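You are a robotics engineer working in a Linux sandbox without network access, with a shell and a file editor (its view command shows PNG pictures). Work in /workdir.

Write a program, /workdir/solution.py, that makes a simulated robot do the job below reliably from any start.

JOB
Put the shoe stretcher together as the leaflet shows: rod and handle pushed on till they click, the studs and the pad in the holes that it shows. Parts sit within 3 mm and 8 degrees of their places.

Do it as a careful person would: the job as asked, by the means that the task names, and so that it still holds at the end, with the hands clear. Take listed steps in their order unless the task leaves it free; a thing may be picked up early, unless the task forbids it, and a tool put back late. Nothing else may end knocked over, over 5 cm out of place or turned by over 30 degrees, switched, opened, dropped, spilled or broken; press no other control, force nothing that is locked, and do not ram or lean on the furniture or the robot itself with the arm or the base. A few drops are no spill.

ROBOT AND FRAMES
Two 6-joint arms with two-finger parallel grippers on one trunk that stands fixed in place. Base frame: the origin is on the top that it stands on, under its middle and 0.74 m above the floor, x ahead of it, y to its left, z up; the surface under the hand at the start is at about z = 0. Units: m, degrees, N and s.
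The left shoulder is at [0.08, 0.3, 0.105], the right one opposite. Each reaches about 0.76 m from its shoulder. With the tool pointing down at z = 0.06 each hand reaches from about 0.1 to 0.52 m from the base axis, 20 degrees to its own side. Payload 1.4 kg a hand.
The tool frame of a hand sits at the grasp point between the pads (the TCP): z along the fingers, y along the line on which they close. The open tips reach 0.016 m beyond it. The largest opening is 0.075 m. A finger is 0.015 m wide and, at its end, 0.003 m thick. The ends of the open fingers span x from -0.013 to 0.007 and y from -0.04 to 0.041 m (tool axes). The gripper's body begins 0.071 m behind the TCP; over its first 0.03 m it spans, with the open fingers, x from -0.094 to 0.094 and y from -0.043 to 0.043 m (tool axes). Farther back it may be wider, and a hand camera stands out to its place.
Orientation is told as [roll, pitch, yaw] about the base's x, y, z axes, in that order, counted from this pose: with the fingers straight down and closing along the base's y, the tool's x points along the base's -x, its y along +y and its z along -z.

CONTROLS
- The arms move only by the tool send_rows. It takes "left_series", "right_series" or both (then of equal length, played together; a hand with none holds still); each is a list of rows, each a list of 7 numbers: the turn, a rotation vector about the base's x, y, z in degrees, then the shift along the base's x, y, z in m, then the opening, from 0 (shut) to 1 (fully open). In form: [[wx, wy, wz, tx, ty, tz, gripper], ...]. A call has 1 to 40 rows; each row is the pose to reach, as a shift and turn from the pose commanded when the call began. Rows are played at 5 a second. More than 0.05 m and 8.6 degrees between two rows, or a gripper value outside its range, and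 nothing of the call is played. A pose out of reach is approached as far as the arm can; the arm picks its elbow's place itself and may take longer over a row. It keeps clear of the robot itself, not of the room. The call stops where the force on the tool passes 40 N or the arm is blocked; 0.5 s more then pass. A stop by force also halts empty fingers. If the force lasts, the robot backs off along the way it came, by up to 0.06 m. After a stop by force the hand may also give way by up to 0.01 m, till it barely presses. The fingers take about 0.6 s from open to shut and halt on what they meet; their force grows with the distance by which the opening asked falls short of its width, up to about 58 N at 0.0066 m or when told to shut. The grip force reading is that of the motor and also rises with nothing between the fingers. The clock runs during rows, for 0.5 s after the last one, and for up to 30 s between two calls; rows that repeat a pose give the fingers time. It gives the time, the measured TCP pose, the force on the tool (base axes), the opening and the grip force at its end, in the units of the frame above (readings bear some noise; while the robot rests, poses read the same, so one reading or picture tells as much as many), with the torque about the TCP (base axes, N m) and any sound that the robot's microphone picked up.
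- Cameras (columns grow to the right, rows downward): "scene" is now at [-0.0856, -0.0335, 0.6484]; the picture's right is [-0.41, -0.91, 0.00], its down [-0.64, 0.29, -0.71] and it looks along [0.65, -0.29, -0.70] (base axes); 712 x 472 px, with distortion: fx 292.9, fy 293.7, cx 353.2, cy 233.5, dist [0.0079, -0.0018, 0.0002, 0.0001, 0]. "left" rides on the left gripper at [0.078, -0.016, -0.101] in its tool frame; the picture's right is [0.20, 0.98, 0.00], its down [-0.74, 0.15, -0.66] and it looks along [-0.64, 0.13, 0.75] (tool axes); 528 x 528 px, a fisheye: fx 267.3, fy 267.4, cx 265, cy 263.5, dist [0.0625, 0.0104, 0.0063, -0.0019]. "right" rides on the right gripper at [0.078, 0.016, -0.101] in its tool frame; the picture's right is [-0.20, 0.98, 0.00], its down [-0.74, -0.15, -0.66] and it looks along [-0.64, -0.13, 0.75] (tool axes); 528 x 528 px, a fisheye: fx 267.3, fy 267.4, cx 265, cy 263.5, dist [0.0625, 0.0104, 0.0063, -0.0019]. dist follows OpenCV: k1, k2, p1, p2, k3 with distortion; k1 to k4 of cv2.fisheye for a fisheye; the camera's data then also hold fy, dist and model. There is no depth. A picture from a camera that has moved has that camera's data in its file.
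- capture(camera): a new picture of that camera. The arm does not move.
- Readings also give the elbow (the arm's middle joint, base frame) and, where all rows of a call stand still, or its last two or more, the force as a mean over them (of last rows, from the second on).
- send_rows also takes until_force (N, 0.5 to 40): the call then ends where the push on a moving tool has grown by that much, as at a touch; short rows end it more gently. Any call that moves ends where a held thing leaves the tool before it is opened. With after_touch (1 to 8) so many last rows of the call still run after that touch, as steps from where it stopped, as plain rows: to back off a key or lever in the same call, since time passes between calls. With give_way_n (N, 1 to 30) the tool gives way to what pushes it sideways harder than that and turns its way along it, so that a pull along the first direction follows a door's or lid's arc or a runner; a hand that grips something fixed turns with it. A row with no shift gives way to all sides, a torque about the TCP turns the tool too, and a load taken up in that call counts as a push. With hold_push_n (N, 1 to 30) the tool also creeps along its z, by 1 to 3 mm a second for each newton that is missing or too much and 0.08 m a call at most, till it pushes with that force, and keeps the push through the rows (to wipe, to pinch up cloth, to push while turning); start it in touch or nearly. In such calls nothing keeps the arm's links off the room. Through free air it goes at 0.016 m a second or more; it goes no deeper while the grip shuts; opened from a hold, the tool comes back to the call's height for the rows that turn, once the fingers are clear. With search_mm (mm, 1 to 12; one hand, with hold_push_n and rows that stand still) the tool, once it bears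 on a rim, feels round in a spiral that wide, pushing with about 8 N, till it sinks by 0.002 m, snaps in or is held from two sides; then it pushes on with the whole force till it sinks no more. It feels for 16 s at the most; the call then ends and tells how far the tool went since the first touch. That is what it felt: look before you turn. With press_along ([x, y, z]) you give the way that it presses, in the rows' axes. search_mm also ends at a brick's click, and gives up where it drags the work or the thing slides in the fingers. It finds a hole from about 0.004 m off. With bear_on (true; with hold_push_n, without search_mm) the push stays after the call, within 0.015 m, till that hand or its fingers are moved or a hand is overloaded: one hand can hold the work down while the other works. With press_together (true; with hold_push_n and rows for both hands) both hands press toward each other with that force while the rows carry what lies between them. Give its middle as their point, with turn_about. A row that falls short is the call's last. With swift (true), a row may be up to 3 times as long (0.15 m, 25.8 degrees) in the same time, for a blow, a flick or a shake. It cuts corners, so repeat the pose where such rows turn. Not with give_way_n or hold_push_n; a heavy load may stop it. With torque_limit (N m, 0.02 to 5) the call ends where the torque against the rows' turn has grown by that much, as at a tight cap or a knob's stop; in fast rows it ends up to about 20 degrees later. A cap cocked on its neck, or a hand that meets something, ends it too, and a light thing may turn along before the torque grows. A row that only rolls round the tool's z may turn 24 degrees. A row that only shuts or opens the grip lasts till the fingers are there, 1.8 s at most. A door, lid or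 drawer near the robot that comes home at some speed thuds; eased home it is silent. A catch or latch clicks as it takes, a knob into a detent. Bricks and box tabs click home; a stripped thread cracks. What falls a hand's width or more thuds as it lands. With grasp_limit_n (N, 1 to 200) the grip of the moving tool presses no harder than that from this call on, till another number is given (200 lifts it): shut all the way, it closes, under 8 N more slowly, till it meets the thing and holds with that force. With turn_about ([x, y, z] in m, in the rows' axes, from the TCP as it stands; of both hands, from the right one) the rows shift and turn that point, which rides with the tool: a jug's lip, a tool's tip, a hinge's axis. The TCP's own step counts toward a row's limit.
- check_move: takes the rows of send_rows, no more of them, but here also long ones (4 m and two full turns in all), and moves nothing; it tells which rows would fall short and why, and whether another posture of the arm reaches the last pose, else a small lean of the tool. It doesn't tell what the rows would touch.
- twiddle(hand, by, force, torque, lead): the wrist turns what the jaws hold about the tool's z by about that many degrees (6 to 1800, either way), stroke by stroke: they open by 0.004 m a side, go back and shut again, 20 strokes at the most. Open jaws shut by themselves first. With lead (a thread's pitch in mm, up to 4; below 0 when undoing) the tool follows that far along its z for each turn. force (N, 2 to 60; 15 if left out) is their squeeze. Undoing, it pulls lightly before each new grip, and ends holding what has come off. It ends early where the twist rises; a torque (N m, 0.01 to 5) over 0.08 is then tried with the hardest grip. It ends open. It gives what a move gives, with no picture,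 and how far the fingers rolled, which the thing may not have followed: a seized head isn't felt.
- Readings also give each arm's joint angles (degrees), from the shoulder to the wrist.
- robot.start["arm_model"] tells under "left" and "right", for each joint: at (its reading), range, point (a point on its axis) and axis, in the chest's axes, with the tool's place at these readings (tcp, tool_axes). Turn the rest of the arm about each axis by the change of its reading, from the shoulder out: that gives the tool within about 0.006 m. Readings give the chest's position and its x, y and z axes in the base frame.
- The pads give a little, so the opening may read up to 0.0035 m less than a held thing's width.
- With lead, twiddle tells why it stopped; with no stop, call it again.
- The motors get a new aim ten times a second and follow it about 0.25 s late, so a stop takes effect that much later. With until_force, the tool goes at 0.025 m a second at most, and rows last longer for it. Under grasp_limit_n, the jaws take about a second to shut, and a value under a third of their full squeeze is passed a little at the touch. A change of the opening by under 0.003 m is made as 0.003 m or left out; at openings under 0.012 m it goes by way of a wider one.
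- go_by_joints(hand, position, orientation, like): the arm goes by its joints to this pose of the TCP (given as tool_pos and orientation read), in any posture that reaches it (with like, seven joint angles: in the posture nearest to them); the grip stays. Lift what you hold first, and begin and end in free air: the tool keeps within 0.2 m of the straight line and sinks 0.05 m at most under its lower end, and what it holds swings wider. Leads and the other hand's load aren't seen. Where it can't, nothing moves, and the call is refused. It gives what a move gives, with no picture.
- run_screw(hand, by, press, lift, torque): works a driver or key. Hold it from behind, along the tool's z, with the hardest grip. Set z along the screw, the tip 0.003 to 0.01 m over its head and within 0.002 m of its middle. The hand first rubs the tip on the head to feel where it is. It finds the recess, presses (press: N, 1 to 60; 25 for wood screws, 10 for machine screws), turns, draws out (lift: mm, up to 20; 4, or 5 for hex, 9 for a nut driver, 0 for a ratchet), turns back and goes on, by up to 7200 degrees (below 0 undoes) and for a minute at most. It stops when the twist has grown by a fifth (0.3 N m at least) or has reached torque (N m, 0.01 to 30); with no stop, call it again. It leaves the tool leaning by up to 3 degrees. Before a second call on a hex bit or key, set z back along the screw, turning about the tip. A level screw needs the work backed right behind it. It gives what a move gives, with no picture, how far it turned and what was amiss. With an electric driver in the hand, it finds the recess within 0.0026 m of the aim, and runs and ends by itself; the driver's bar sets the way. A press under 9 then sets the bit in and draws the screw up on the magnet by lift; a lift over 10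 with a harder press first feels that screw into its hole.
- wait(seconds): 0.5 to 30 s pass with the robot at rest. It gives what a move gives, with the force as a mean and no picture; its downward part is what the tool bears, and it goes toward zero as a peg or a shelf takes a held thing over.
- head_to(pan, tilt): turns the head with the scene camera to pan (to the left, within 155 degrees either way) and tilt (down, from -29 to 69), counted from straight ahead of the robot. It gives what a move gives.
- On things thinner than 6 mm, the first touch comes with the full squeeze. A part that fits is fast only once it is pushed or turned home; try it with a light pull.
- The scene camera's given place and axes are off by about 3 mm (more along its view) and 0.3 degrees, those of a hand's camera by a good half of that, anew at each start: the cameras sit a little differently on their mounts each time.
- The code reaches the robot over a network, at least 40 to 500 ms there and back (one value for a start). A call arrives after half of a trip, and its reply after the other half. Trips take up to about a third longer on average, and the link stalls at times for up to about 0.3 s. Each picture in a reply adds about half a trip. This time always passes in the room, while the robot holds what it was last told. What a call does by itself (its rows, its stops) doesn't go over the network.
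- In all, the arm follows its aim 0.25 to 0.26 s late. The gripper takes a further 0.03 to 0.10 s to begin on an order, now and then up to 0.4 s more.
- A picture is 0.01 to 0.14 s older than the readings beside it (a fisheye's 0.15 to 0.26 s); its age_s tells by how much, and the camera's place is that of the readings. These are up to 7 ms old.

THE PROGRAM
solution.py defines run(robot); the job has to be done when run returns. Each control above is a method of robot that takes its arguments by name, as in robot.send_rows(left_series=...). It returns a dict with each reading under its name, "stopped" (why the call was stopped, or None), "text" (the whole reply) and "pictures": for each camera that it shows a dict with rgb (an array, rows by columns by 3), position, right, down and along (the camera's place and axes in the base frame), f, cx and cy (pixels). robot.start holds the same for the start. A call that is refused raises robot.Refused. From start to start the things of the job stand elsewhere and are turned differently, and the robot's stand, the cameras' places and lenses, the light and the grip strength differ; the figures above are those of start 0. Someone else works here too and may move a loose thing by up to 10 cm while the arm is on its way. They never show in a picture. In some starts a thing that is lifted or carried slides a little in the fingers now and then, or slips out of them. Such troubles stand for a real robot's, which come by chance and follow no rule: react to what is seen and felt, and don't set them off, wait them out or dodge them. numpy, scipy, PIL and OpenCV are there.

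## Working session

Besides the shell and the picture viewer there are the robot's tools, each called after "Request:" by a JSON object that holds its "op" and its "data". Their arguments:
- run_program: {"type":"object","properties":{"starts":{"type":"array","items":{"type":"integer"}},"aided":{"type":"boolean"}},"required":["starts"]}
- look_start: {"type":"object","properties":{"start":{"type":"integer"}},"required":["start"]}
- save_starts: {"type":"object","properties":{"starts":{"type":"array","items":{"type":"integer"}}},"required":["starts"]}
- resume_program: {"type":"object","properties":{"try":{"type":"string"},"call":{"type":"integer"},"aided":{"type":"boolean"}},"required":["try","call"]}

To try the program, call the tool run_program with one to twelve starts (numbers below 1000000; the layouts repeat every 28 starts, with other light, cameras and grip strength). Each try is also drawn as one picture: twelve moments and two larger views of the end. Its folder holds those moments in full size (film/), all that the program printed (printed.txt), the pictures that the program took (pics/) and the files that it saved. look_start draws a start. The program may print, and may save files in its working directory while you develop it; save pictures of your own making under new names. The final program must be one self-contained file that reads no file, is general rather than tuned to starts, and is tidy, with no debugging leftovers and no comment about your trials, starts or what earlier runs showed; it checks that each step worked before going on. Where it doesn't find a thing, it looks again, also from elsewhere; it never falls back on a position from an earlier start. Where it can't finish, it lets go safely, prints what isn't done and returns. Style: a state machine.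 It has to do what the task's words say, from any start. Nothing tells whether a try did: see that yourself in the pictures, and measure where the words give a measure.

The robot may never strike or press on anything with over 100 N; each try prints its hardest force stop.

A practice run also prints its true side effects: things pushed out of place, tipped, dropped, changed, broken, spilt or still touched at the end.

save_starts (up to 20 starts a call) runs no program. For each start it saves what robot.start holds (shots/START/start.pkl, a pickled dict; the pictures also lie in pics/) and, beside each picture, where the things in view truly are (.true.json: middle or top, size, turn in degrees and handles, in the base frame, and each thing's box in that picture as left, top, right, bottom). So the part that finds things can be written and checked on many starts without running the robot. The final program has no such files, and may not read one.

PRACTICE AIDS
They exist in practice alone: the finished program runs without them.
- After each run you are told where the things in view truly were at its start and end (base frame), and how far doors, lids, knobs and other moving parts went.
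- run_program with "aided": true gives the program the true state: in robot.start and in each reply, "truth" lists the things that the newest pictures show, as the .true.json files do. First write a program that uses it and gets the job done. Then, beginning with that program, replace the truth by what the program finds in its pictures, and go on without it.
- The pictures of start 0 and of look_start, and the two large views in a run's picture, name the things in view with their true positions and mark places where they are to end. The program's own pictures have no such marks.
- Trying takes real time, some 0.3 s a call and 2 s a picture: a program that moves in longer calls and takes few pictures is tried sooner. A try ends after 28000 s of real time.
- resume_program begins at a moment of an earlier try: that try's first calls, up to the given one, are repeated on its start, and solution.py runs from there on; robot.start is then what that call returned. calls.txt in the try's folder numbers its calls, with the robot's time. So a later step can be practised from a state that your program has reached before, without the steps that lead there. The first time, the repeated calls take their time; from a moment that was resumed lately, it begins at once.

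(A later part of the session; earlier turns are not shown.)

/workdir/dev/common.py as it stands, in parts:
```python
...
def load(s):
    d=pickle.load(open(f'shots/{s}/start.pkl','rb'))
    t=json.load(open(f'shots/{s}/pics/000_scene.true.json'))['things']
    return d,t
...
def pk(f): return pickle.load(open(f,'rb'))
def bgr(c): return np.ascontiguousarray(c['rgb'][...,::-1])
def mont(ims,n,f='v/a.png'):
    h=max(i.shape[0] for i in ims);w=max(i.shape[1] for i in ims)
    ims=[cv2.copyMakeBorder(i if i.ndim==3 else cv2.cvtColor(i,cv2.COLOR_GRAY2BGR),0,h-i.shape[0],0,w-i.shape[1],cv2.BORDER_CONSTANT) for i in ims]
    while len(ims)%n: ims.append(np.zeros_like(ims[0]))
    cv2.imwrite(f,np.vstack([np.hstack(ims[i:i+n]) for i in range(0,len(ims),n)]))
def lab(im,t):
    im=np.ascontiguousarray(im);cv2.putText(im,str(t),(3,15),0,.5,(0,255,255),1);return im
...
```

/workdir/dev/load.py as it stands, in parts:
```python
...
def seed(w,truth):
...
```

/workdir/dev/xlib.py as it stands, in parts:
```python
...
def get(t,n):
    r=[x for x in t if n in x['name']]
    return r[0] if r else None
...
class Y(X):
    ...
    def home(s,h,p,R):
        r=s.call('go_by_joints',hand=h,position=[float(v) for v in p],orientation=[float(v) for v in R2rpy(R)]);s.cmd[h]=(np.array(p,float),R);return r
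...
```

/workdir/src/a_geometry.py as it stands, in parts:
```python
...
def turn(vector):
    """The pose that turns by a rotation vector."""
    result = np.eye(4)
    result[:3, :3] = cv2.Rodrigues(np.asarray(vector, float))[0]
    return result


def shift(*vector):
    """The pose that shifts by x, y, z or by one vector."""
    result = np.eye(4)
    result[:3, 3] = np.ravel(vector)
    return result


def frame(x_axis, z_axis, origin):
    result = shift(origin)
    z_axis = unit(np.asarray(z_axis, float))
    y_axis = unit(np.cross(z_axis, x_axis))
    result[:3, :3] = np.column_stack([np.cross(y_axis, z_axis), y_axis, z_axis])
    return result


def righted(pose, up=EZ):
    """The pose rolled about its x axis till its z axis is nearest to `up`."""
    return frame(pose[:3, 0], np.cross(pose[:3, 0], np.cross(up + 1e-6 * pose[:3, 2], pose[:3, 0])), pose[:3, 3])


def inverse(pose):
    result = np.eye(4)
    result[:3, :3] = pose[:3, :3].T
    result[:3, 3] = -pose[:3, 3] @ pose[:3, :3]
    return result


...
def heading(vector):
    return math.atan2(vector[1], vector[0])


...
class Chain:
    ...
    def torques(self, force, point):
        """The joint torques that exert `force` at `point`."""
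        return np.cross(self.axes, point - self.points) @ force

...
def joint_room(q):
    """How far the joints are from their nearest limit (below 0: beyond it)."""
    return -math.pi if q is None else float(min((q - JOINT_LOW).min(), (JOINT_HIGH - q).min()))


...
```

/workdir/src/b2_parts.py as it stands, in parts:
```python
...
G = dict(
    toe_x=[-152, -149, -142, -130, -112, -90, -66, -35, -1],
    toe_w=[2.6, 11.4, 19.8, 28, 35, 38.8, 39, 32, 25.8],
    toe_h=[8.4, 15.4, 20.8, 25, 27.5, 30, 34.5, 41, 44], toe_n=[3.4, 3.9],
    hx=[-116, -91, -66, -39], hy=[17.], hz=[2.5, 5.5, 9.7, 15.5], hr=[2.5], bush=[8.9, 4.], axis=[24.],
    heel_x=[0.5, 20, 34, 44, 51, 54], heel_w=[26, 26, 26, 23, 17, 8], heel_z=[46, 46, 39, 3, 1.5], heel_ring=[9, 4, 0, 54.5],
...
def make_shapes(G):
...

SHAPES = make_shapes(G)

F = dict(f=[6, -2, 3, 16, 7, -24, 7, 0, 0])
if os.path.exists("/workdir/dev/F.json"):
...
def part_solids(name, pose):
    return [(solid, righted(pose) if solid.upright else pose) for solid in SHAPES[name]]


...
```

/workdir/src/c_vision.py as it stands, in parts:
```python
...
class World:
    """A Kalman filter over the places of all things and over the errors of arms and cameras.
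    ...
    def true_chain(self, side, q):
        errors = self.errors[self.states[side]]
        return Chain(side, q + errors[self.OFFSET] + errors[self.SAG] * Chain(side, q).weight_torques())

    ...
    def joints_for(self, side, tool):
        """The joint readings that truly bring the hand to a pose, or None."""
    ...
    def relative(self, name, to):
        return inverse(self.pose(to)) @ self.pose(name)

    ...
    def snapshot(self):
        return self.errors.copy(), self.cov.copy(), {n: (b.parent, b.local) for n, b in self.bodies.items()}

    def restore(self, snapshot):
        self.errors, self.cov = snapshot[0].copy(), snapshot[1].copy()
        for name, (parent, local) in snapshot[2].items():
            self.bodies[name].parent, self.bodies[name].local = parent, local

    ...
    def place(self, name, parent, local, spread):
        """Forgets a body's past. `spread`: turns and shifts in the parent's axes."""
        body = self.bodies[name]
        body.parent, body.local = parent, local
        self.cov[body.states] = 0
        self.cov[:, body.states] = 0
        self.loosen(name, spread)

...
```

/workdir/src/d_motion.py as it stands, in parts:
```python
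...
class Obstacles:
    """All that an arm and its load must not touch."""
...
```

View /workdir/start0/pics/000_scene.png

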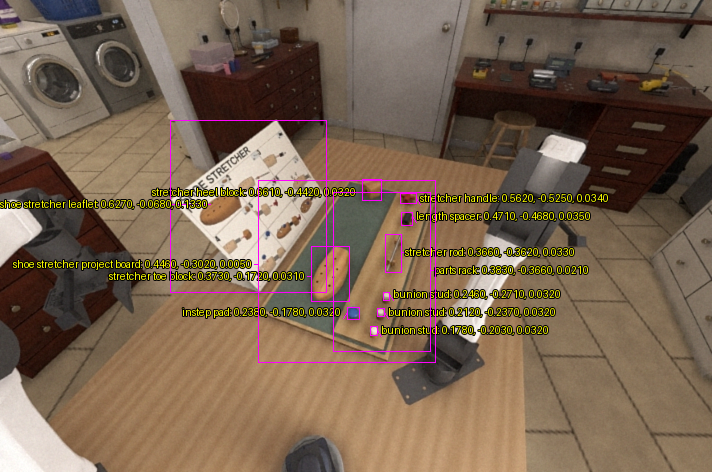

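```bash
cd /workdir && cat dev/common.py dev/t15.py dev/t17.py && ls shots/0 shots/0/pics runs/009_start0 && cat shots/0/pics/*scene*.true.json | head -c 3500
```

```text
import json,pickle,numpy as np,cv2
def project(cam,P):
    P=np.asarray(P,float).reshape(-1,3)-np.asarray(cam['position'])
    x=P@np.asarray(cam['right']);y=P@np.asarray(cam['down']);z=P@np.asarray(cam['along'])
    k=cam['dist']
    if cam['model']=='fisheye':
        r=np.hypot(x,y);th=np.arctan2(r,z);t2=th*th
        td=th*(1+t2*(k[0]+t2*(k[1]+t2*(k[2]+t2*k[3]))))
        s=td/np.maximum(r,1e-12);a=x*s;b=y*s
    else:
        a=x/z;b=y/z;r2=a*a+b*b;d=1+r2*(k[0]+r2*(k[1]+r2*k[4]))
        a,b=a*d+2*k[2]*a*b+k[3]*(r2+2*a*a),b*d+k[2]*(r2+2*b*b)+2*k[3]*a*b
    return np.c_[cam['f']*a+cam['cx'],cam['fy']*b+cam['cy']]
def warp(cam,img,O,U,V,ur,vr,res):
    u=np.arange(ur[0],ur[1],res);v=np.arange(vr[0],vr[1],res)
    uu,vv=np.meshgrid(u,v)
    P=np.asarray(O)+uu[...,None]*np.asarray(U)+vv[...,None]*np.asarray(V)
    px=project(cam,P).reshape(len(v),len(u),2).astype(np.float32)
    return cv2.remap(img,px[...,0],px[...,1],cv2.INTER_CUBIC)
def load(s):
    d=pickle.load(open(f'shots/{s}/start.pkl','rb'))
    t=json.load(open(f'shots/{s}/pics/000_scene.true.json'))['things']
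    return d,t
def get(t,n): 
    r=[x for x in t if n in x['name']]
    return r[0] if r else None
def pk(f): return pickle.load(open(f,'rb'))
def bgr(c): return np.ascontiguousarray(c['rgb'][...,::-1])
def mont(ims,n,f='v/a.png'):
    h=max(i.shape[0] for i in ims);w=max(i.shape[1] for i in ims)
    ims=[cv2.copyMakeBorder(i if i.ndim==3 else cv2.cvtColor(i,cv2.COLOR_GRAY2BGR),0,h-i.shape[0],0,w-i.shape[1],cv2.BORDER_CONSTANT) for i in ims]
    while len(ims)%n: ims.append(np.zeros_like(ims[0]))
    cv2.imwrite(f,np.vstack([np.hstack(ims[i:i+n]) for i in range(0,len(ims),n)]))
def lab(im,t):
    im=np.ascontiguousarray(im);cv2.putText(im,str(t),(3,15),0,.5,(0,255,255),1);return im
def crop(im,x0,y0,x1,y1,k=3):
    return cv2.resize(im[y0:y1,x0:x1],None,fx=k,fy=k,interpolation=cv2.INTER_CUBIC)
exec(open('dev/load.py').read())
ims=[]
for s in range(28):
  d,t=load_start(s);w=World(d);pic=Picture('scene',d['pictures']['scene']);t0=time.time()
  P=find_board(w,pic);b=get(t,'board')
  def err(P,b,off=(0,0,0)):return np.r_[(carry(P,off)[:2]-b['centre'][:2])*1e3,(heading(P[:3,0])/DEG-b['yaw']+180)%360-180]
  if P is None:print(s,'none');continue
  w.place('board',None,P,[0,0,3*DEG,.01,.01,0]);w.balance(pic)
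  flat=[.1*DEG,.1*DEG,2*DEG,3*MM,3*MM,.1*MM]
  w.place('rack','board',shift(0,-.09,0),flat);w.place('toe','board',shift(-.068,.04,.024),flat)
  r=w.fit(pic,['board','rack','toe']);B=w.pose('board');t1=time.time()
  R=rank_poses(w,pic,'leaflet',[turn(EZ*(heading(B[:3,0])+a*DEG)) for a in range(-20,21,3)],grid(carry(B,[0,.3,-.009]),.15,.008),.012)
  w.place('leaflet',None,R[0][1],[0,0,2*DEG,.006,.006,0]);r2=w.fit(pic,['leaflet']);t2=time.time()
  H=rank_poses(w,pic,'heel',[turn(EZ*a*DEG)@shift(-.0275,0,.024) for a in range(0,360,15)],grid(carry(B,[.2,.06,0]),.13,.004),.004)
  print(s,'board',err(P,b),err(B,b),'%.2f'%r['board'][0],'leaf %.0f'%R[0][0],err(w.pose('leaflet'),get(t,'leaflet')),'%.2f/%d'%r2['leaflet'],'heel %.0f'%H[0][0],err(H[0][1],get(t,'heel'),(.0275,0,0)),'t %.1f %.1f %.1f'%(t1-t0,t2-t1,time.time()-t2))
  w.place('heel',None,H[0][1],flat)
  ims.append(lab(overlay(w,pic,k=1,show=()),s))
mont(ims[:12],3)
exec(open('dev/load.py').read())
d,t=load_start(2);w=World(d);seed(w,t)
for n in 'mid toe1 toe3 toe4 toe5 pad1 stud1 stud2 rod1 rod2 sp1 sp2 ha1 ha2 he0 leaf1 leaf2 leaf4 he1 he2 he3'.split():
    p=pk('runs/004_start2/'+n+'.pkl');w.take_readings(p['read']);pic=Picture('right',p);t0=time.time();w.balance(pic)
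    r=w.fit(pic,[b.name for b in w.known()]+['right'],(40,24,14,8,4,2.5,2.5));t1=time.time();O=Obstacles(w,'right');t2=time.time();g=O.gap(w.joints['right'],.075,.05)
    print(n,'%.2f %.3f %.4f gap %.3f'%(t1-t0,t2-t1,time.time()-t2,g),np.round(w.colours['right'][1],2),' '.join('%s %.2f/%d'%(k,*v) for k,v in r.items() if v[1]))
runs/009_start0:
calls.txt
film
film.png
pics
printed.txt
solution.py

shots/0:
pics
start.pkl

shots/0/pics:
000_left.json
000_left.png
000_left.true.json
000_right.json
000_right.png
000_right.true.json
000_scene.json
000_scene.png
000_scene.true.json
{"time_s": 0.0, "things": [{"name": "stretcher toe block", "centre": [0.373, -0.172, 0.031], "size": [0.044, 0.078, 0.152], "yaw": 126.0, "tilt": 90, "foot_top_z": [0.009, 0.053], "box": [311, 246, 349, 301]}, {"name": "length spacer", "centre": [0.471, -0.468, 0.035], "size": [0.04, 0.024, 0.024], "yaw": -45.0, "tilt": 5, "foot_top_z": [0.022, 0.048], "box": [401, 212, 412, 225]}, {"name": "stretcher heel block", "centre": [0.661, -0.442, 0.032], "size": [0.055, 0.052, 0.046], "yaw": -80.0, "tilt": 0, "foot_top_z": [0.009, 0.055], "box": [362, 179, 381, 200]}, {"name": "bunion stud", "centre": [0.178, -0.203, 0.032], "size": [0.016, 0.016, 0.025], "yaw": -45.0, "tilt": 0, "foot_top_z": [0.019, 0.044], "box": [370, 326, 377, 335]}, {"name": "bunion stud", "centre": [0.212, -0.237, 0.032], "size": [0.016, 0.016, 0.025], "yaw": -45.0, "tilt": 0, "foot_top_z": [0.019, 0.044], "box": [377, 308, 384, 316]}, {"name": "bunion stud", "centre": [0.246, -0.271, 0.032], "size": [0.016, 0.016, 0.025], "yaw": -45.0, "tilt": 0, "foot_top_z": [0.019, 0.044], "box": [383, 292, 389, 300]}, {"name": "instep pad", "centre": [0.238, -0.178, 0.032], "size": [0.028, 0.028, 0.025], "yaw": -45.0, "tilt": 0, "foot_top_z":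 [0.019, 0.044], "box": [347, 307, 359, 319]}, {"name": "stretcher rod", "centre": [0.366, -0.362, 0.033], "size": [0.016, 0.016, 0.143], "yaw": -135.0, "tilt": 90, "foot_top_z": [0.024, 0.042], "box": [385, 234, 401, 272]}, {"name": "stretcher handle", "centre": [0.562, -0.525, 0.034], "size": [0.018, 0.054, 0.034], "yaw": 129.0, "tilt": 90, "foot_top_z": [0.025, 0.043], "box": [400, 193, 416, 203]}, {"name": "parts rack", "centre": [0.383, -0.366, 0.021], "size": [0.57, 0.12, 0.024], "yaw": -45.0, "tilt": 0, "foot_top_z": [0.009, 0.033], "box": [333, 192, 430, 351]}, {"name": "shoe stretcher project board", "centre": [0.446, -0.302, 0.005], "size": [0.6, 0.33, 0.009], "yaw": -45.0, "tilt": 0, "foot_top_z": [0.0, 0.009], "box": [258, 180, 435, 362]}, {"name": "shoe stretcher leaflet", "centre": [0.627, -0.068, 0.133], "size": [0.42, 0.193, 0.265], "yaw": -45.0, "tilt": 0, "foot_top_z": [0.0, 0.265], "box": [170, 120, 326, 292]}]}
```

```bash
cd /workdir && cat > dev/t18.py <<'E'
exec(open('dev/load.py').read())
ims=[]
for n in 'leaf2 toe3 rod1 sp1 ha1 he1'.split():
    p=pk('runs/004_start2/'+n+'.pkl')
    ims.append(lab(bgr(p)[::-1,::-1],n))
mont(ims,3)
E
python3 dev/t18.py
```

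```text
(no output)
```

View /workdir/v/a.png

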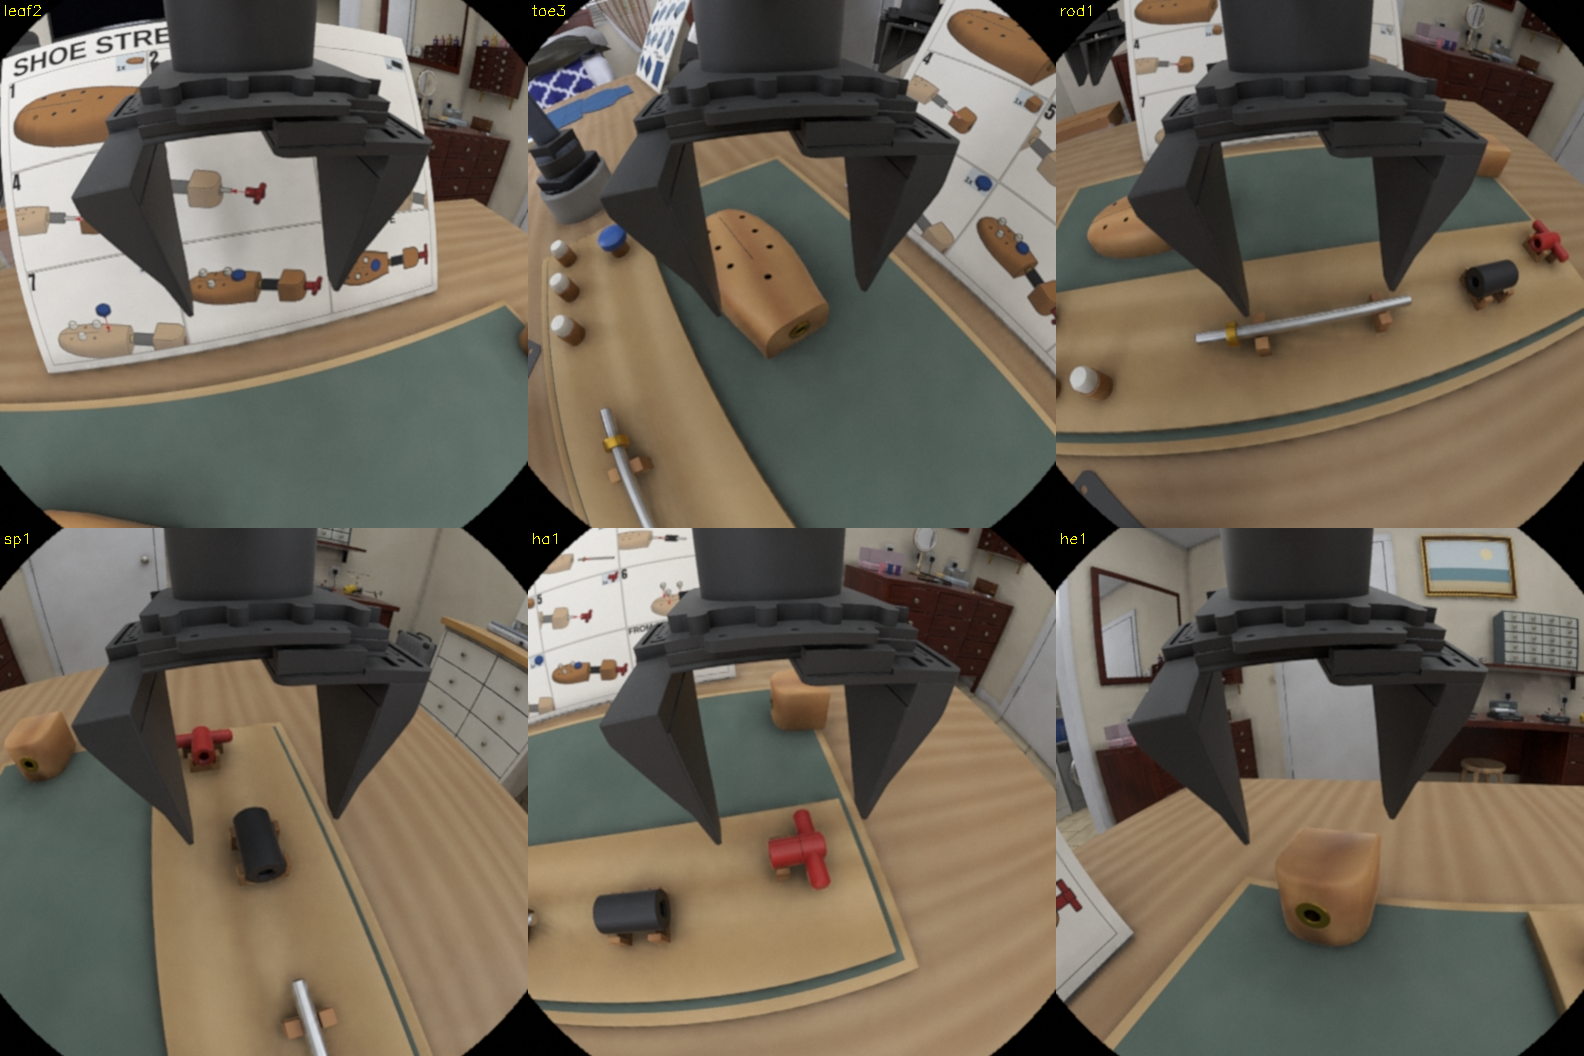

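```bash
cd /workdir && python3 - <<'E'
import pickle
d=pickle.load(open('shots/0/start.pkl','rb'))
p=d['pictures']['right']
print({k:v for k,v in p.items() if k!='rgb'})
print([k for k in d if k!='pictures'])
print(d['text'][:600])
E
cat runs/009_start0/calls.txt | head -5; cat runs/009_start0/printed.txt | head; cat dev/xlib.py | head -70
```

```text
{'position': array([ 0.1109, -0.6104,  0.2199]), 'right': array([ 0.2055,  0.9786, -0.0077]), 'down': array([ 0.7414, -0.1505,  0.654 ]), 'along': array([ 0.6389, -0.1402, -0.7565]), 'f': 267.3, 'cx': 265.0, 'cy': 263.5, 'fy': 267.4, 'dist': array([ 0.0625,  0.0104,  0.0063, -0.0019]), 'model': 'fisheye', 'age_s': 0.199}
['stopped', 'text', 'clock', 'left_tool_pos', 'left_orientation', 'left_ft_force', 'left_moment', 'left_opening', 'left_grasp_force', 'left_joint angles', 'left_elbow', 'right_tool_pos', 'right_orientation', 'right_ft_force', 'right_moment', 'right_opening', 'right_grasp_force', 'right_joint angles', 'right_elbow', 'chest position', 'chest axes', 'head pan, tilt', 'arm_model']
clock: 0.0
left_tool_pos: [0.396, 0.296, 0.1155]
left_orientation: [-0.2, 1.1, 0.0]
left_ft_force: [0.0, 0.1, 1.3]
left_moment: [-0.02, -0.01, 0.0]
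left_opening: 0.075
left_grasp_force: 0.2
left_joint angles: [0.5, 25.2, 0.0, 76.0, 79.9, 89.7, 0.5]
left_elbow: [0.1929, 0.2991, 0.3441]
right_tool_pos: [0.1877, -0.6283, 0.1188]
right_orientation: [-0.5, 0.3, -0.2]
right_ft_force: [-0.3, 0.1, -0.6]
right_moment: [0.02, 0.0, -0.02]
right_opening: 0.075
right_grasp_force: 0.1
right_joint angles: [-62.1, 21.6, 0.0, 80.2, 77.9, 90.5, -62.0]
right_elbow: [0.1149, -0.4041, 0.3499]
chest position: [0.00
1 1.5 s go_by_joints
2 2.8 s send_rows
3 4.0 s send_rows
4 5.3 s send_rows
5 6.5 s send_rows
home   err [0.5 5.2 6.3] aim [50.79 42.28 51.95] q [50.2 42.1 52. ] lag [-0.5  0.6  0.2 -0.  -0.   0.1] 0.0 [0.2832, -0.309, 0.2742] None
z+1    err [0.1 1.  5.2] aim [50.87 41.89 52.25] q [50.4 41.8 52.3] lag [-0.1  0.5  0.1 -0.   0.1  0.1] 0.0 [0.283, -0.3109, 0.273] [-4.98, 0.21, -1.47]
z+1    err [0.2 0.9 5.5] aim [50.96 41.5  52.56] q [50.4 41.5 52.5] lag [-0.1  0.6 -0.   0.1  0.1  0.1] 0.0 [0.283, -0.3109, 0.273] [-5.29, 0.05, -1.44]
z+1    err [0.7 0.7 4.7] aim [51.05 41.1  52.87] q [50.9 40.4 53.3] lag [-0.   0.2  0.7 -0.4  0.1  0.1] 0.0 [0.2849, -0.3109, 0.271] [-6.03, 0.36, -1.58]
z+1    err [0.2 0.9 4.5] aim [51.15 40.69 53.18] q [50.9 40.2 53.5] lag [-0.1  0.3  0.5 -0.3 -0.   0.1] 0.0 [0.2849, -0.3109, 0.271] [-5.16, -0.05, -1.74]
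z+1    err [0.8 1.1 5.5] aim [51.25 40.27 53.5 ] q [51.4 39.  54.2] lag [-0.1 -0.1  1.3 -0.7 -0.   0.1] 0.0 [0.286, -0.3108, 0.27] [-4.25, 0.29, -1.15]
z+1    err [0.8 1.3 4.5] aim [51.36 39.84 53.82] q [51.4 38.9 54.2] lag [-0.1 -0.   0.9 -0.4 -0.   0.1] 0.0 [0.286, -0.3108, 0.27] [0.5, -0.07, 0.39]
z+1    err [-0.1  0.7  4. ] aim [51.47 39.41 54.14] q [51.4 38.7 54.7] lag [-0.   0.1  0.7 -0.6  0.1  0.1] 0.0 [0.286, -0.3108, 0.27] [-5.64, 0.28, -1.56]
z+1    err [-0.1  0.9  3.1] aim [51.58 38.96 54.47] q [51.4 38.6 54.7] lag [-0.   0.2  0.4 -0.2 -0.   0.1] 0.0 [0.286, -0.3108, 0.27] [-2.1, -0.23, -0.94]
z+1    err [-0.5  0.8  3.8] aim [51.7  38.51 54.81] q [51.4 38.3 55.1] lag [-0.   0.3  0.2 -0.3 -0.   0.1] 0.0 [0.286, -0.3108, 0.27] [-5.77, 0.01, -2.12]
import math, pickle, time
import numpy as np, cv2
from scipy.spatial.transform import Rotation as Rot

DOWN = np.diag([-1.0, 1.0, -1.0])
def rot(axis, deg):
    axis=np.asarray(axis,float)
    return Rot.from_rotvec(axis/np.linalg.norm(axis)*math.radians(deg)).as_matrix()
def rz(d): return rot([0,0,1],d)
def ry(d): return rot([0,1,0],d)
def rx(d): return rot([1,0,0],d)
def rpy2R(o): return Rot.from_euler('xyz',o,degrees=True).as_matrix()@DOWN
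def R2rpy(R): return Rot.from_matrix(R@DOWN).as_euler('xyz',degrees=True)
def rotvec(R): return np.degrees(Rot.from_matrix(R).as_rotvec())
BASE={'left':np.array([.06,.3,.105]),'right':np.array([.06,-.3,.105])}
L1,L2,L2A,L3,L4,LX=.264,.25224,13.76,.074,.1663,.044
LO=np.array([-148,-88,2,-88,-88,-118.]);HI=np.array([148,118,175,88,88,118.])
def fk(hand,q):
    R=rz(q[0]);p=BASE[hand]+R@[.02,0,0]
    R=R@ry(q[1]);e=p+R@[0,0,L1]
    R=R@ry(q[2]);w=e+R@ry(-L2A)@[0,0,L2]
    R=R@ry(q[3]);c=w+R@[0,0,L3]
    R=R@rx(q[4])@rz(q[5])
    return c+R@[LX,0,L4],R,(p,e,w,c)
def ik(hand,p,R):
    c=p-R@[LX,0,L4]-BASE[hand]
    q1=math.atan2(c[1],c[0]);Rp=rz(-math.degrees(q1))
    c=Rp@c;M=Rp@R
    a,b,g=Rot.from_matrix(M).as_euler('YXZ',degrees=True)
    if a<-30:a+=360
    w=c-ry(a)@[0,0,L3]-[.02,0,0]
    d=math.hypot(w[0],w[2]);cs=(d*d-L1*L1-L2*L2)/(2*L1*L2)
    if abs(cs)>1:return None
    el=math.acos(cs)
    q2=math.degrees(math.atan2(w[0],w[2])-math.atan2(L2*math.sin(el),L1+L2*math.cos(el)))
    q3=math.degrees(el)+L2A
    return np.array([math.degrees(q1),q2,q3,a-q2-q3,b,g])
def ok(q,m=0): return q is not None and np.all(q>LO+m) and np.all(q<HI-m)
def tool(yaw,tilt=0,roll=0):
    """fingers tilted away along the heading yaw"""
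    return rz(yaw)@ry(-tilt)@DOWN@rz(roll)
def get(t,n):
    r=[x for x in t if n in x['name']]
    return r[0] if r else None
class X:
    def __init__(s,robot):
        s.r=robot;s.last=robot.start;s.grip={'left':1.,'right':1.};s.n=0;s.log=[]
    def pose(s,h): return np.array(s.last[h+'_tool_pos']),rpy2R(s.last[h+'_orientation'])
    def call(s,name,**k):
        t=time.time()
        r=getattr(s.r,name)(**k)
        if 'right_tool_pos' in r: s.last=r
        return r
    def show(s,h,tag=''):
        r=s.last
        print(tag,'t',r['clock'],h[0],r[h+'_tool_pos'],r[h+'_orientation'],'F',r[h+'_ft_force'],'M',r[h+'_moment'],'o',r[h+'_opening'],r[h+'_grasp_force'],'stop',r['stopped'])
    def rel(s,h,dp=(0,0,0),dw=(0,0,0),g=None,step=.03,astep=6,hold=0,**k):
        if g is not None:s.grip[h]=g
        dp=np.array(dp,float);dw=np.array(dw,float)
        n=max(1,int(math.ceil(max(np.linalg.norm(dp)/step,np.linalg.norm(dw)/astep))))
        rows=[[*map(float,dw*i/n),*map(float,dp*i/n),s.grip[h]] for i in list(range(1,n+1))+[n]*hold]
        return s.call('send_rows',**{h+'_series':rows},**k)
    def line(s,h,p,R,**k):
        p0,R0=s.pose(h)
        return s.rel(h,p-p0,rotvec(R@R0.T),**k)
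    def joint(s,h,p,R,**k):
        p0,R0=s.pose(h);q0=ik(h,p0,R0);q1=ik(h,p,R)
        if not ok(q1): print('UNREACH',p,R2rpy(R),q1);return None
        for n in range(1,41):
            P=[fk(h,q0+(q1-q0)*i/n)[:2] for i in range(n+1)]
```

```bash
cd /workdir && cat > src/e_plan.py <<'E'


# ---------------------------------------------------------------- planning grips

UP = frame(EZ, -EX, (0, 0, 0))
TIP_LENGTH, TIP_HALF_WIDTH = 15.35 * MM, 6 * MM
CLICK_FORCE = 34.0
HOVER = 0.06


class Part:
    """How a part is held and where it belongs in the toe block's frame. Lengths in millimetres.

    width: between the fingers. stations: where along its x it may be taken. tips: where the fingertips
    end, below its axis (lying parts) or above the head's underside (standing ones). entry: how far it
    is engaged when home. spins: by how much it may be rolled about its x. push: the force that seats it.
    """

    def __init__(self, seat, width, stations, tips, entry, spins, push, standing=False):
        self.seat = shift(np.array(seat) * MM) @ (UP if standing else np.eye(4))
        self.width, self.tips, self.entry = width * MM, tips * MM, entry * MM
        self.stations, self.spins = np.array(stations) * MM, np.array(spins) * DEG
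        self.push, self.standing = push, standing

    def grips(self):
        """(cost, tool pose in the part's frame) of each way to hold it."""
        for pitch, flip, station in itertools.product(np.arange(-60, 61, 10) * DEG, (0, 1), self.stations):
            attitude = turn(pitch * EY) @ FINGERS_DOWN @ turn(flip * math.pi * EZ)
            corner = TIP_HALF_WIDTH * math.sin(abs(pitch))
            if self.standing:
                tips = inverse(UP) @ shift(-0.5 * TIP_HALF_WIDTH * math.sin(pitch), 0, self.tips + 0.5 * corner)
            else:
                tips = shift(station, 0, corner - self.tips)
            cost = (pitch / (40 * DEG)) ** 2 * (1 + 3 * self.standing) + 1.5 * flip + abs(station - self.stations[0]) / 0.05
            if not (flip and self.standing):
                yield cost, tips @ attitude @ shift(0, 0, -TIP_LENGTH)


def button(hole, width):
    return Part(HOLES[hole], width, [0], 1.5, 13, range(-180, 180, 15), 20, standing=True)


PARTS = {
    "rod": Part((-20.7, 0, 0), 8, [85, 70, 55, 100], 7, 20.7, [0, 15, -15, 30, -30, 45, -45], CLICK_FORCE),
    "spacer": Part((5.8, 0, 0), 23.5, [20], 5, 116.5, [0, 15, -15, 30, -30], 0),
    "heel": Part((45.8, 0, 0), 52.4, [20], 2, 76.5, [0], 0),
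    "handle": Part((100.3, 0, 0), 52.6, [25.8], 7, 22, [0], CLICK_FORCE),
    "stud1": button(0, 16), "stud2": button(3, 16), "stud3": button(4, 16), "pad": button(6, 27.4),
}


def backed_off(tool, distance):
    return tool @ shift(0, 0, -distance)


def strain(q):
    """How awkward a posture is: near a joint's limit, or with a stretched elbow."""
    if joint_room(q) < JOINT_MARGIN:
        return math.inf
    room = np.minimum(q - JOINT_LOW, JOINT_HIGH - q)
    return float(np.sum(np.maximum(1 - room / (12 * DEG), 0) ** 2) + max(1 - room[2] / (45 * DEG), 0) * 2)


def best_pose(obstacles, candidates, opening, least_gap, limit=math.inf):
    """Of (cost, tool poses) candidates, the cheapest whose poses are all free: (cost, first pose) or None."""
    world, side = obstacles.world, obstacles.side
    ranked = []
    for cost, tools in candidates:
        qs = []
        for tool in tools:
            qs.append(world.joints_for(side, tool))
            if cost + strain(qs[-1]) >= limit:
                break
        else:
            ranked.append((cost + max(map(strain, qs)), tools[0], qs))
    best = None
    for cost, tool, qs in sorted(ranked, key=lambda entry: entry[0]):
        if cost >= limit:
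            break
        gap = math.inf
        for q in qs:
            gap = min(gap, obstacles.gap(q, opening, least_gap + 4 * MM)) if gap >= least_gap else gap
        cost += 0.5 * (1 - (gap - least_gap) / (4 * MM))
        if gap >= least_gap and cost < limit:
            best, limit = (cost, tool), cost
    return best


def push_aim(world, side, tool, force, point):
    """The aim at which a hand that stays at `tool` exerts `force` at `point`."""
    q = world.joints_for(side, tool)
    return None if q is None else q + world.true_chain(side, q).torques(force, point) / STIFFNESS


def spin_cost(part, spin):
    return 0 if part.standing else (spin / (30 * DEG)) ** 2


def pick_poses(part, pose, grip):
    for spin in part.spins:
        tool = pose @ turn(spin * EX) @ grip
        yield spin_cost(part, spin), [tool, shift(0.025 * EZ) @ tool, backed_off(tool, HOVER)]


def mount_poses(world, side, part, seat, grip):
    for spin in part.spins:
        tool = seat @ turn(spin * EX) @ grip
        start = shift((part.entry + 0.012) * seat[:3, 0]) @ tool
        if joint_room(push_aim(world, side, tool, -part.push * seat[:3, 0], seat[:3, 3])) > 0:
            yield spin_cost(part, spin), [tool, start, backed_off(tool, 0.04)]


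def plan_mount(world, side, name, ignore=()):
    """The best way to take a part and put it straight on: (cost, tool at the pick, tool at the seat) or None."""
    part, pose = PARTS[name], world.pose(name)
    pose = pose if part.standing else righted(pose)
    seat = world.pose("toe") @ part.seat
    at_pick = Obstacles(world, side, ignore)
    at_seat = Obstacles(world, side, (name, *ignore), part_solids(name, seat))
    best = (math.inf,)
    for cost, grip in sorted(part.grips(), key=lambda entry: entry[0]):
        pick = best_pose(at_pick, pick_poses(part, pose, grip), min(part.width + 0.016, MAX_OPENING), 0.5 * MM, best[0] - cost)
        if pick:
            mount = best_pose(at_seat, mount_poses(world, side, part, seat, grip), part.width + 0.008, 0.5 * MM,
                              best[0] - cost - pick[0])
            if mount:
                best = (cost + pick[0] + mount[0], pick[1], mount[1])
    return best if len(best) > 1 else None


def plan_hold(world, side, ignore=()):
    """The best grip on the toe block's nose: (cost, tool) or None."""
    toe, candidates = world.pose("toe"), []
    for pitch, flip in itertools.product(np.arange(-65, 66, 5) * DEG, (0, 1)):
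        corner = TIP_HALF_WIDTH * math.sin(abs(pitch))
        tool = (toe @ shift(-0.131, 0, corner - 0.018) @ turn(pitch * EY) @ FINGERS_DOWN @ turn(flip * math.pi * EZ)
                @ shift(0, 0, -TIP_LENGTH))
        if joint_room(push_aim(world, side, tool, CLICK_FORCE * toe[:3, 0] - 10 * EZ, tool[:3, 3])) > 0:
            candidates.append((((pitch + 45 * DEG) / (30 * DEG)) ** 2 + flip, [tool, backed_off(tool, HOVER)]))
    return best_pose(Obstacles(world, side, ignore), candidates, MAX_OPENING, 0.5 * MM)
E
python3 - <<'E'
import re
p='/workdir/src/b2_parts.py'
s=open(p).read()
s=s.replace("SHAPES = make_shapes(G)\n",'''SHAPES = make_shapes(G)
HOLES = [(x, s * G["hy"][0], z) for x, z in zip(G["hx"][:3], G["hz"][:3]) for s in (1, -1)] + [(G["hx"][3], 0, G["hz"][3])]
''')
open(p,'w').write(s)
E
cat > dev/t19.py <<'E'
exec(open('dev/load.py').read())
def truth_world(s):
    d,t=load_start(s)
    for c in ('left','right'):
        for x in json.load(open(f'shots/{s}/pics/000_{c}.true.json'))['things']:
            if not get(t,x['name']): t.append(x)
    w=World(d)
    if not get(t,'heel'): print(s,'no heel');return None
    seed(w,t);l=get(t,'leaflet')
    if l: w.place('leaflet',None,shift(*l['centre'][:2],0)@turn(EZ*l['yaw']*DEG),[0]*6)
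    return w
def describe(w,side,tool):
    q=w.joints_for(side,tool);z=tool[:3,2]
    return 'tilt%3.0f q%s'%(math.acos(-z[2])/DEG,np.round(q/DEG).astype(int))
if __name__=='__main__':
  for s in map(int,sys.argv[1:]) if sys.argv[1:] else range(28):
    w=truth_world(s)
    if w is None: continue
    B=w.pose('board');t0=time.time()
    print('==',s,'yaw %.0f'%(heading(B[:3,0])/DEG),'heel rel yaw %.0f'%(heading(w.relative('heel','board')[:3,0])/DEG))
    for side in SIDES:
        ig=(OTHER[side],OTHER[side]+' arm')
        h=plan_hold(w,side,ig)
        row=['hold '+('%.1f'%h[0] if h else '-')]
        snap=w.snapshot()
        for n in PARTS:
            p=plan_mount(w,side,n,ig)
            row.append(n+' '+('%.1f'%p[0] if p else '-'))
            if p and len(sys.argv)>1: print('   ',side,n,describe(w,side,p[1]),describe(w,side,p[2]))
            w.place(n,'toe',PARTS[n].seat,[0]*6)
        w.restore(snap)
        if h and len(sys.argv)>1: print('   ',side,'hold',describe(w,side,h[1]))
        print('  ',side,' '.join(row),'t %.1f'%(time.time()-t0))
E
python3 dev/t19.py 0
```

```text
== 0 yaw -45 heel rel yaw -35
    left hold tilt 45 q[-61  26 103   6 -11 -11]
   left hold 0.0 rod - spacer - heel - handle - stud1 - stud2 - stud3 - pad - t 0.6
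    right rod tilt 20 q[-11   5 117  40  11  33] tilt 20 q[ 6 26 90 50 16 50]
    right spacer tilt 20 q[-21  30  83  47   8  23] tilt 20 q[11 21 96 50 17 54]
    right handle tilt 30 q[-22  49  54  48  11  20] tilt 30 q[ 3 28 88 41 22 44]
    right hold tilt 45 q[ 49  15 113  55  45  96]
   right hold 0.0 rod 0.5 spacer 0.8 heel - handle 1.4 stud1 - stud2 - stud3 - pad - t 2.7
```

```bash
cd /workdir && python3 - <<'E'
p='/workdir/src/e_plan.py'
s=open(p).read()
s=s.replace("""        tool = seat @ turn(spin * EX) @ grip
        start = shift((part.entry + 0.012) * seat[:3, 0]) @ tool
""","""        tool = seat @ shift(part.short * EX) @ turn(spin * EX) @ grip
        start = shift((part.entry + 0.01) * seat[:3, 0]) @ tool
""")
s=s.replace("""        self.push, self.standing = push, standing
""","""        self.push, self.standing, self.short = push, standing, 4 * MM * standing
""")
s=s.replace("(name, *ignore), part_solids(name, seat))","(name, *ignore), part_solids(name, seat @ shift(part.short * EX)))")
open(p,'w').write(s)
E
python3 dev/t19.py 0; python3 dev/t19.py
```

```text
== 0 yaw -45 heel rel yaw -35
    left stud1 tilt 30 q[-74  39  70  43  15  28] tilt 30 q[-53  39  69  42  11  19]
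    left stud2 tilt 30 q[-74  48  55  45   0   1] tilt 30 q[-58  46  56  47   1   1]
    left stud3 tilt 40 q[-72  48  58  32   2   3] tilt 40 q[-51  42  66  33  15  19]
    left pad tilt 40 q[-62  38  74  43  33  51] tilt 40 q[-55  48  54  36   3   4]
    left hold tilt 45 q[-61  26 103   6 -11 -11]
   left hold 0.0 rod - spacer - heel - handle - stud1 2.5 stud2 3.5 stud3 4.6 pad 4.9 t 0.4
    right rod tilt 20 q[-11   5 117  40  11  33] tilt 20 q[ 6 26 90 50 16 50]
    right spacer tilt 20 q[-21  30  83  47   8  23] tilt 20 q[11 21 96 50 17 54]
    right handle tilt 30 q[-22  49  54  48  11  20] tilt 30 q[ 3 28 88 41 22 44]
    right stud1 tilt  0 q[ 37 -15 134  60   0   7] tilt  0 q[ 37  19  97  63   0 -68]
    right stud2 tilt  0 q[ 24 -12 132  59   0  -6] tilt  0 q[19 18 97 64  0 34]
    right stud3 tilt  0 q[  2  -8 129  59   0  32] tilt  0 q[15 19 96 65  0 90]
    right pad tilt  0 q[ 23  -7 128  58   0  68] tilt  0 q[11 23 88 68  0 56]
    right hold tilt 45 q[ 49  15 113  55  45  96]
   right hold 0.0 rod 0.5 spacer 0.8 heel - handle 1.4 stud1 0.5 stud2 0.4 stud3 0.3 pad 0.3 t 1.4
== 0 yaw -45 heel rel yaw -35
   left hold 0.0 rod - spacer - heel - handle - stud1 2.5 stud2 3.5 stud3 4.6 pad 4.9 t 0.4
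   right hold 0.0 rod 0.5 spacer 0.8 heel - handle 1.4 stud1 0.5 stud2 0.4 stud3 0.3 pad 0.3 t 1.4
== 1 yaw -50 heel rel yaw -158
   left hold 0.0 rod - spacer - heel - handle - stud1 0.5 stud2 0.5 stud3 0.8 pad 1.4 t 0.9
   right hold 1.2 rod 0.3 spacer 0.6 heel - handle 0.5 stud1 0.3 stud2 0.3 stud3 0.4 pad 0.3 t 2.0
== 2 yaw -47 heel rel yaw 178
   left hold 0.0 rod 3.9 spacer - heel - handle - stud1 0.6 stud2 0.6 stud3 1.4 pad 1.1 t 0.7
   right hold 0.8 rod 0.2 spacer 0.5 heel - handle 0.3 stud1 0.3 stud2 0.4 stud3 0.6 pad 0.3 t 1.8
== 3 yaw -90 heel rel yaw -73
   left hold 0.0 rod - spacer - heel - handle - stud1 3.1 stud2 3.1 stud3 5.4 pad 5.3 t 0.7
   right hold 2.4 rod 0.6 spacer 0.5 heel 0.3 handle 0.3 stud1 0.3 stud2 0.3 stud3 0.4 pad 0.3 t 1.9
== 4 yaw 0 heel rel yaw -45
   left hold 0.1 rod 1.0 spacer - heel - handle - stud1 0.3 stud2 0.5 stud3 0.8 pad 0.4 t 1.0
   right hold 0.0 rod 1.8 spacer - heel - handle - stud1 0.8 stud2 0.6 stud3 2.2 pad 2.2 t 1.8
== 5 yaw -45 heel rel yaw -48
   left hold 0.4 rod 0.8 spacer - heel - handle - stud1 0.7 stud2 0.3 stud3 0.5 pad 0.5 t 1.0
   right hold 1.7 rod 0.3 spacer 0.6 heel - handle 0.5 stud1 0.7 stud2 0.3 stud3 0.5 pad 0.3 t 2.1
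== 6 yaw -45 heel rel yaw 54
   left hold 0.0 rod - spacer - heel - handle - stud1 0.6 stud2 0.8 stud3 1.7 pad 2.2 t 0.7
   right hold 0.3 rod 0.3 spacer 0.6 heel 2.4 handle 0.8 stud1 0.3 stud2 0.3 stud3 0.3 pad 0.3 t 1.6
== 7 yaw -7 heel rel yaw -129
   left hold 0.2 rod 1.0 spacer - heel - handle - stud1 0.3 stud2 0.4 stud3 0.7 pad 0.5 t 0.9
   right hold 0.0 rod 1.2 spacer - heel - handle - stud1 0.5 stud2 0.6 stud3 1.3 pad 1.7 t 1.8
== 8 yaw -45 heel rel yaw -110
   left hold 0.0 rod - spacer - heel - handle - stud1 0.5 stud2 0.5 stud3 1.3 pad 1.8 t 0.7
   right hold 0.7 rod 0.5 spacer 0.9 heel - handle 0.9 stud1 0.3 stud2 0.3 stud3 0.4 pad 0.4 t 1.7
== 9 yaw -44 heel rel yaw -164
   left hold 0.0 rod - spacer - heel - handle - stud1 2.8 stud2 4.4 stud3 6.0 pad 6.7 t 0.3
   right hold 0.0 rod 0.5 spacer 0.8 heel - handle - stud1 0.4 stud2 0.3 stud3 0.3 pad 0.3 t 1.2
== 10 yaw -45 heel rel yaw 112
   left hold 0.1 rod 3.0 spacer - heel - handle - stud1 0.4 stud2 0.5 stud3 0.8 pad 0.9 t 0.8
   right hold 0.7 rod 0.2 spacer 0.6 heel - handle 0.5 stud1 0.3 stud2 0.3 stud3 0.3 pad 0.3 t 1.8
== 11 yaw -45 heel rel yaw -154
   left hold 0.0 rod - spacer - heel - handle - stud1 0.6 stud2 0.7 stud3 1.5 pad 1.9 t 0.7
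   right hold 0.4 rod 0.3 spacer 0.6 heel - handle 0.8 stud1 0.3 stud2 0.3 stud3 0.3 pad 0.3 t 1.7
== 12 yaw 0 heel rel yaw 0
   left hold 0.1 rod 1.0 spacer - heel - handle - stud1 0.3 stud2 0.5 stud3 0.8 pad 0.4 t 0.9
   right hold 0.0 rod 1.8 spacer - heel - handle - stud1 0.8 stud2 0.6 stud3 2.2 pad 2.2 t 1.6
== 13 yaw -47 heel rel yaw -46
   left hold 0.0 rod - spacer - heel - handle - stud1 0.7 stud2 1.6 stud3 2.5 pad 2.5 t 0.6
   right hold 0.3 rod 0.3 spacer 0.6 heel - handle 0.5 stud1 0.3 stud2 0.4 stud3 0.5 pad 0.3 t 1.5
== 14 yaw -7 heel rel yaw 172
   left hold 0.2 rod 1.0 spacer - heel - handle - stud1 0.3 stud2 0.4 stud3 0.8 pad 0.4 t 0.9
   right hold 0.0 rod 1.1 spacer 3.9 heel - handle - stud1 0.5 stud2 0.6 stud3 0.9 pad 1.2 t 1.7
== 15 yaw -44 heel rel yaw 85
   left hold 0.0 rod - spacer - heel - handle - stud1 0.7 stud2 1.8 stud3 2.1 pad 1.9 t 0.6
   right hold 0.3 rod 0.3 spacer 0.6 heel 2.1 handle 0.5 stud1 0.4 stud2 0.5 stud3 0.5 pad 0.3 t 1.5
== 16 yaw -44 heel rel yaw 53
   left hold 0.0 rod 5.4 spacer - heel - handle - stud1 0.5 stud2 0.7 stud3 1.3 pad 1.4 t 0.9
   right hold 0.5 rod 0.3 spacer 0.6 heel - handle 0.5 stud1 0.3 stud2 0.3 stud3 0.3 pad 0.3 t 1.9
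== 17 yaw -90 heel rel yaw -69
   left hold 0.0 rod - spacer - heel - handle - stud1 2.9 stud2 2.8 stud3 5.1 pad 5.0 t 0.7
   right hold 2.8 rod 0.7 spacer 0.5 heel 0.5 handle 0.3 stud1 0.3 stud2 0.3 stud3 0.4 pad 0.3 t 1.8
== 18 yaw -45 heel rel yaw -60
   left hold 0.0 rod - spacer - heel - handle - stud1 0.7 stud2 1.8 stud3 2.4 pad 2.1 t 0.6
   right hold 0.3 rod 0.3 spacer 0.6 heel - handle 0.5 stud1 0.4 stud2 0.5 stud3 0.5 pad 0.3 t 1.6
== 19 yaw -45 heel rel yaw -95
   left hold 0.0 rod - spacer - heel - handle - stud1 1.8 stud2 2.6 stud3 3.9 pad 3.9 t 0.5
   right hold 0.1 rod 0.5 spacer 0.6 heel - handle 0.8 stud1 0.5 stud2 0.5 stud3 0.3 pad 0.3 t 1.4
== 20 yaw 0 heel rel yaw 76
   left hold 1.5 rod 0.7 spacer - heel - handle - stud1 0.3 stud2 0.3 stud3 0.3 pad 0.3 t 1.1
   right hold 0.7 rod 0.7 spacer 1.5 heel - handle - stud1 0.4 stud2 0.5 stud3 0.5 pad 0.8 t 2.0
== 21 yaw -44 heel rel yaw -171
   left hold 0.0 rod - spacer - heel - handle - stud1 2.5 stud2 4.4 stud3 5.1 pad 5.2 t 0.4
   right hold 0.0 rod 0.5 spacer 0.8 heel - handle 1.8 stud1 0.5 stud2 0.3 stud3 0.3 pad 0.3 t 1.3
== 22 yaw -48 heel rel yaw -32
   left hold 0.0 rod - spacer - heel - handle - stud1 0.6 stud2 1.4 stud3 2.1 pad 2.2 t 0.6
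   right hold 0.5 rod 0.3 spacer 0.6 heel - handle 0.5 stud1 0.3 stud2 0.4 stud3 0.5 pad 0.3 t 1.5
== 23 yaw -48 heel rel yaw 98
   left hold 0.0 rod - spacer - heel - handle - stud1 0.5 stud2 0.8 stud3 1.7 pad 2.3 t 0.7
   right hold 0.8 rod 0.5 spacer 0.9 heel - handle 0.9 stud1 0.3 stud2 0.3 stud3 0.4 pad 0.5 t 1.6
== 24 yaw -90 heel rel yaw 20
   left hold 0.0 rod - spacer - heel - handle - stud1 3.1 stud2 3.1 stud3 5.4 pad 5.3 t 0.6
   right hold 2.4 rod 0.6 spacer 0.5 heel 0.3 handle 0.3 stud1 0.3 stud2 0.3 stud3 0.4 pad 0.3 t 1.6
== 25 yaw 0 heel rel yaw 128
   left hold 1.5 rod 0.7 spacer - heel - handle - stud1 0.3 stud2 0.3 stud3 0.3 pad 0.3 t 1.0
   right hold 0.7 rod 0.7 spacer 1.5 heel - handle - stud1 0.4 stud2 0.5 stud3 0.5 pad 0.8 t 1.9
== 26 yaw -46 heel rel yaw 173
   left hold 0.0 rod - spacer - heel - handle - stud1 2.6 stud2 4.4 stud3 5.4 pad 5.7 t 0.3
   right hold 0.0 rod 0.5 spacer 0.8 heel - handle 1.7 stud1 0.5 stud2 0.4 stud3 0.3 pad 0.3 t 1.2
== 27 yaw 0 heel rel yaw 158
   left hold 1.5 rod 0.7 spacer - heel - handle - stud1 0.3 stud2 0.3 stud3 0.3 pad 0.3 t 1.0
   right hold 0.7 rod 0.7 spacer 1.5 heel - handle - stud1 0.4 stud2 0.5 stud3 0.5 pad 0.8 t 1.9
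```

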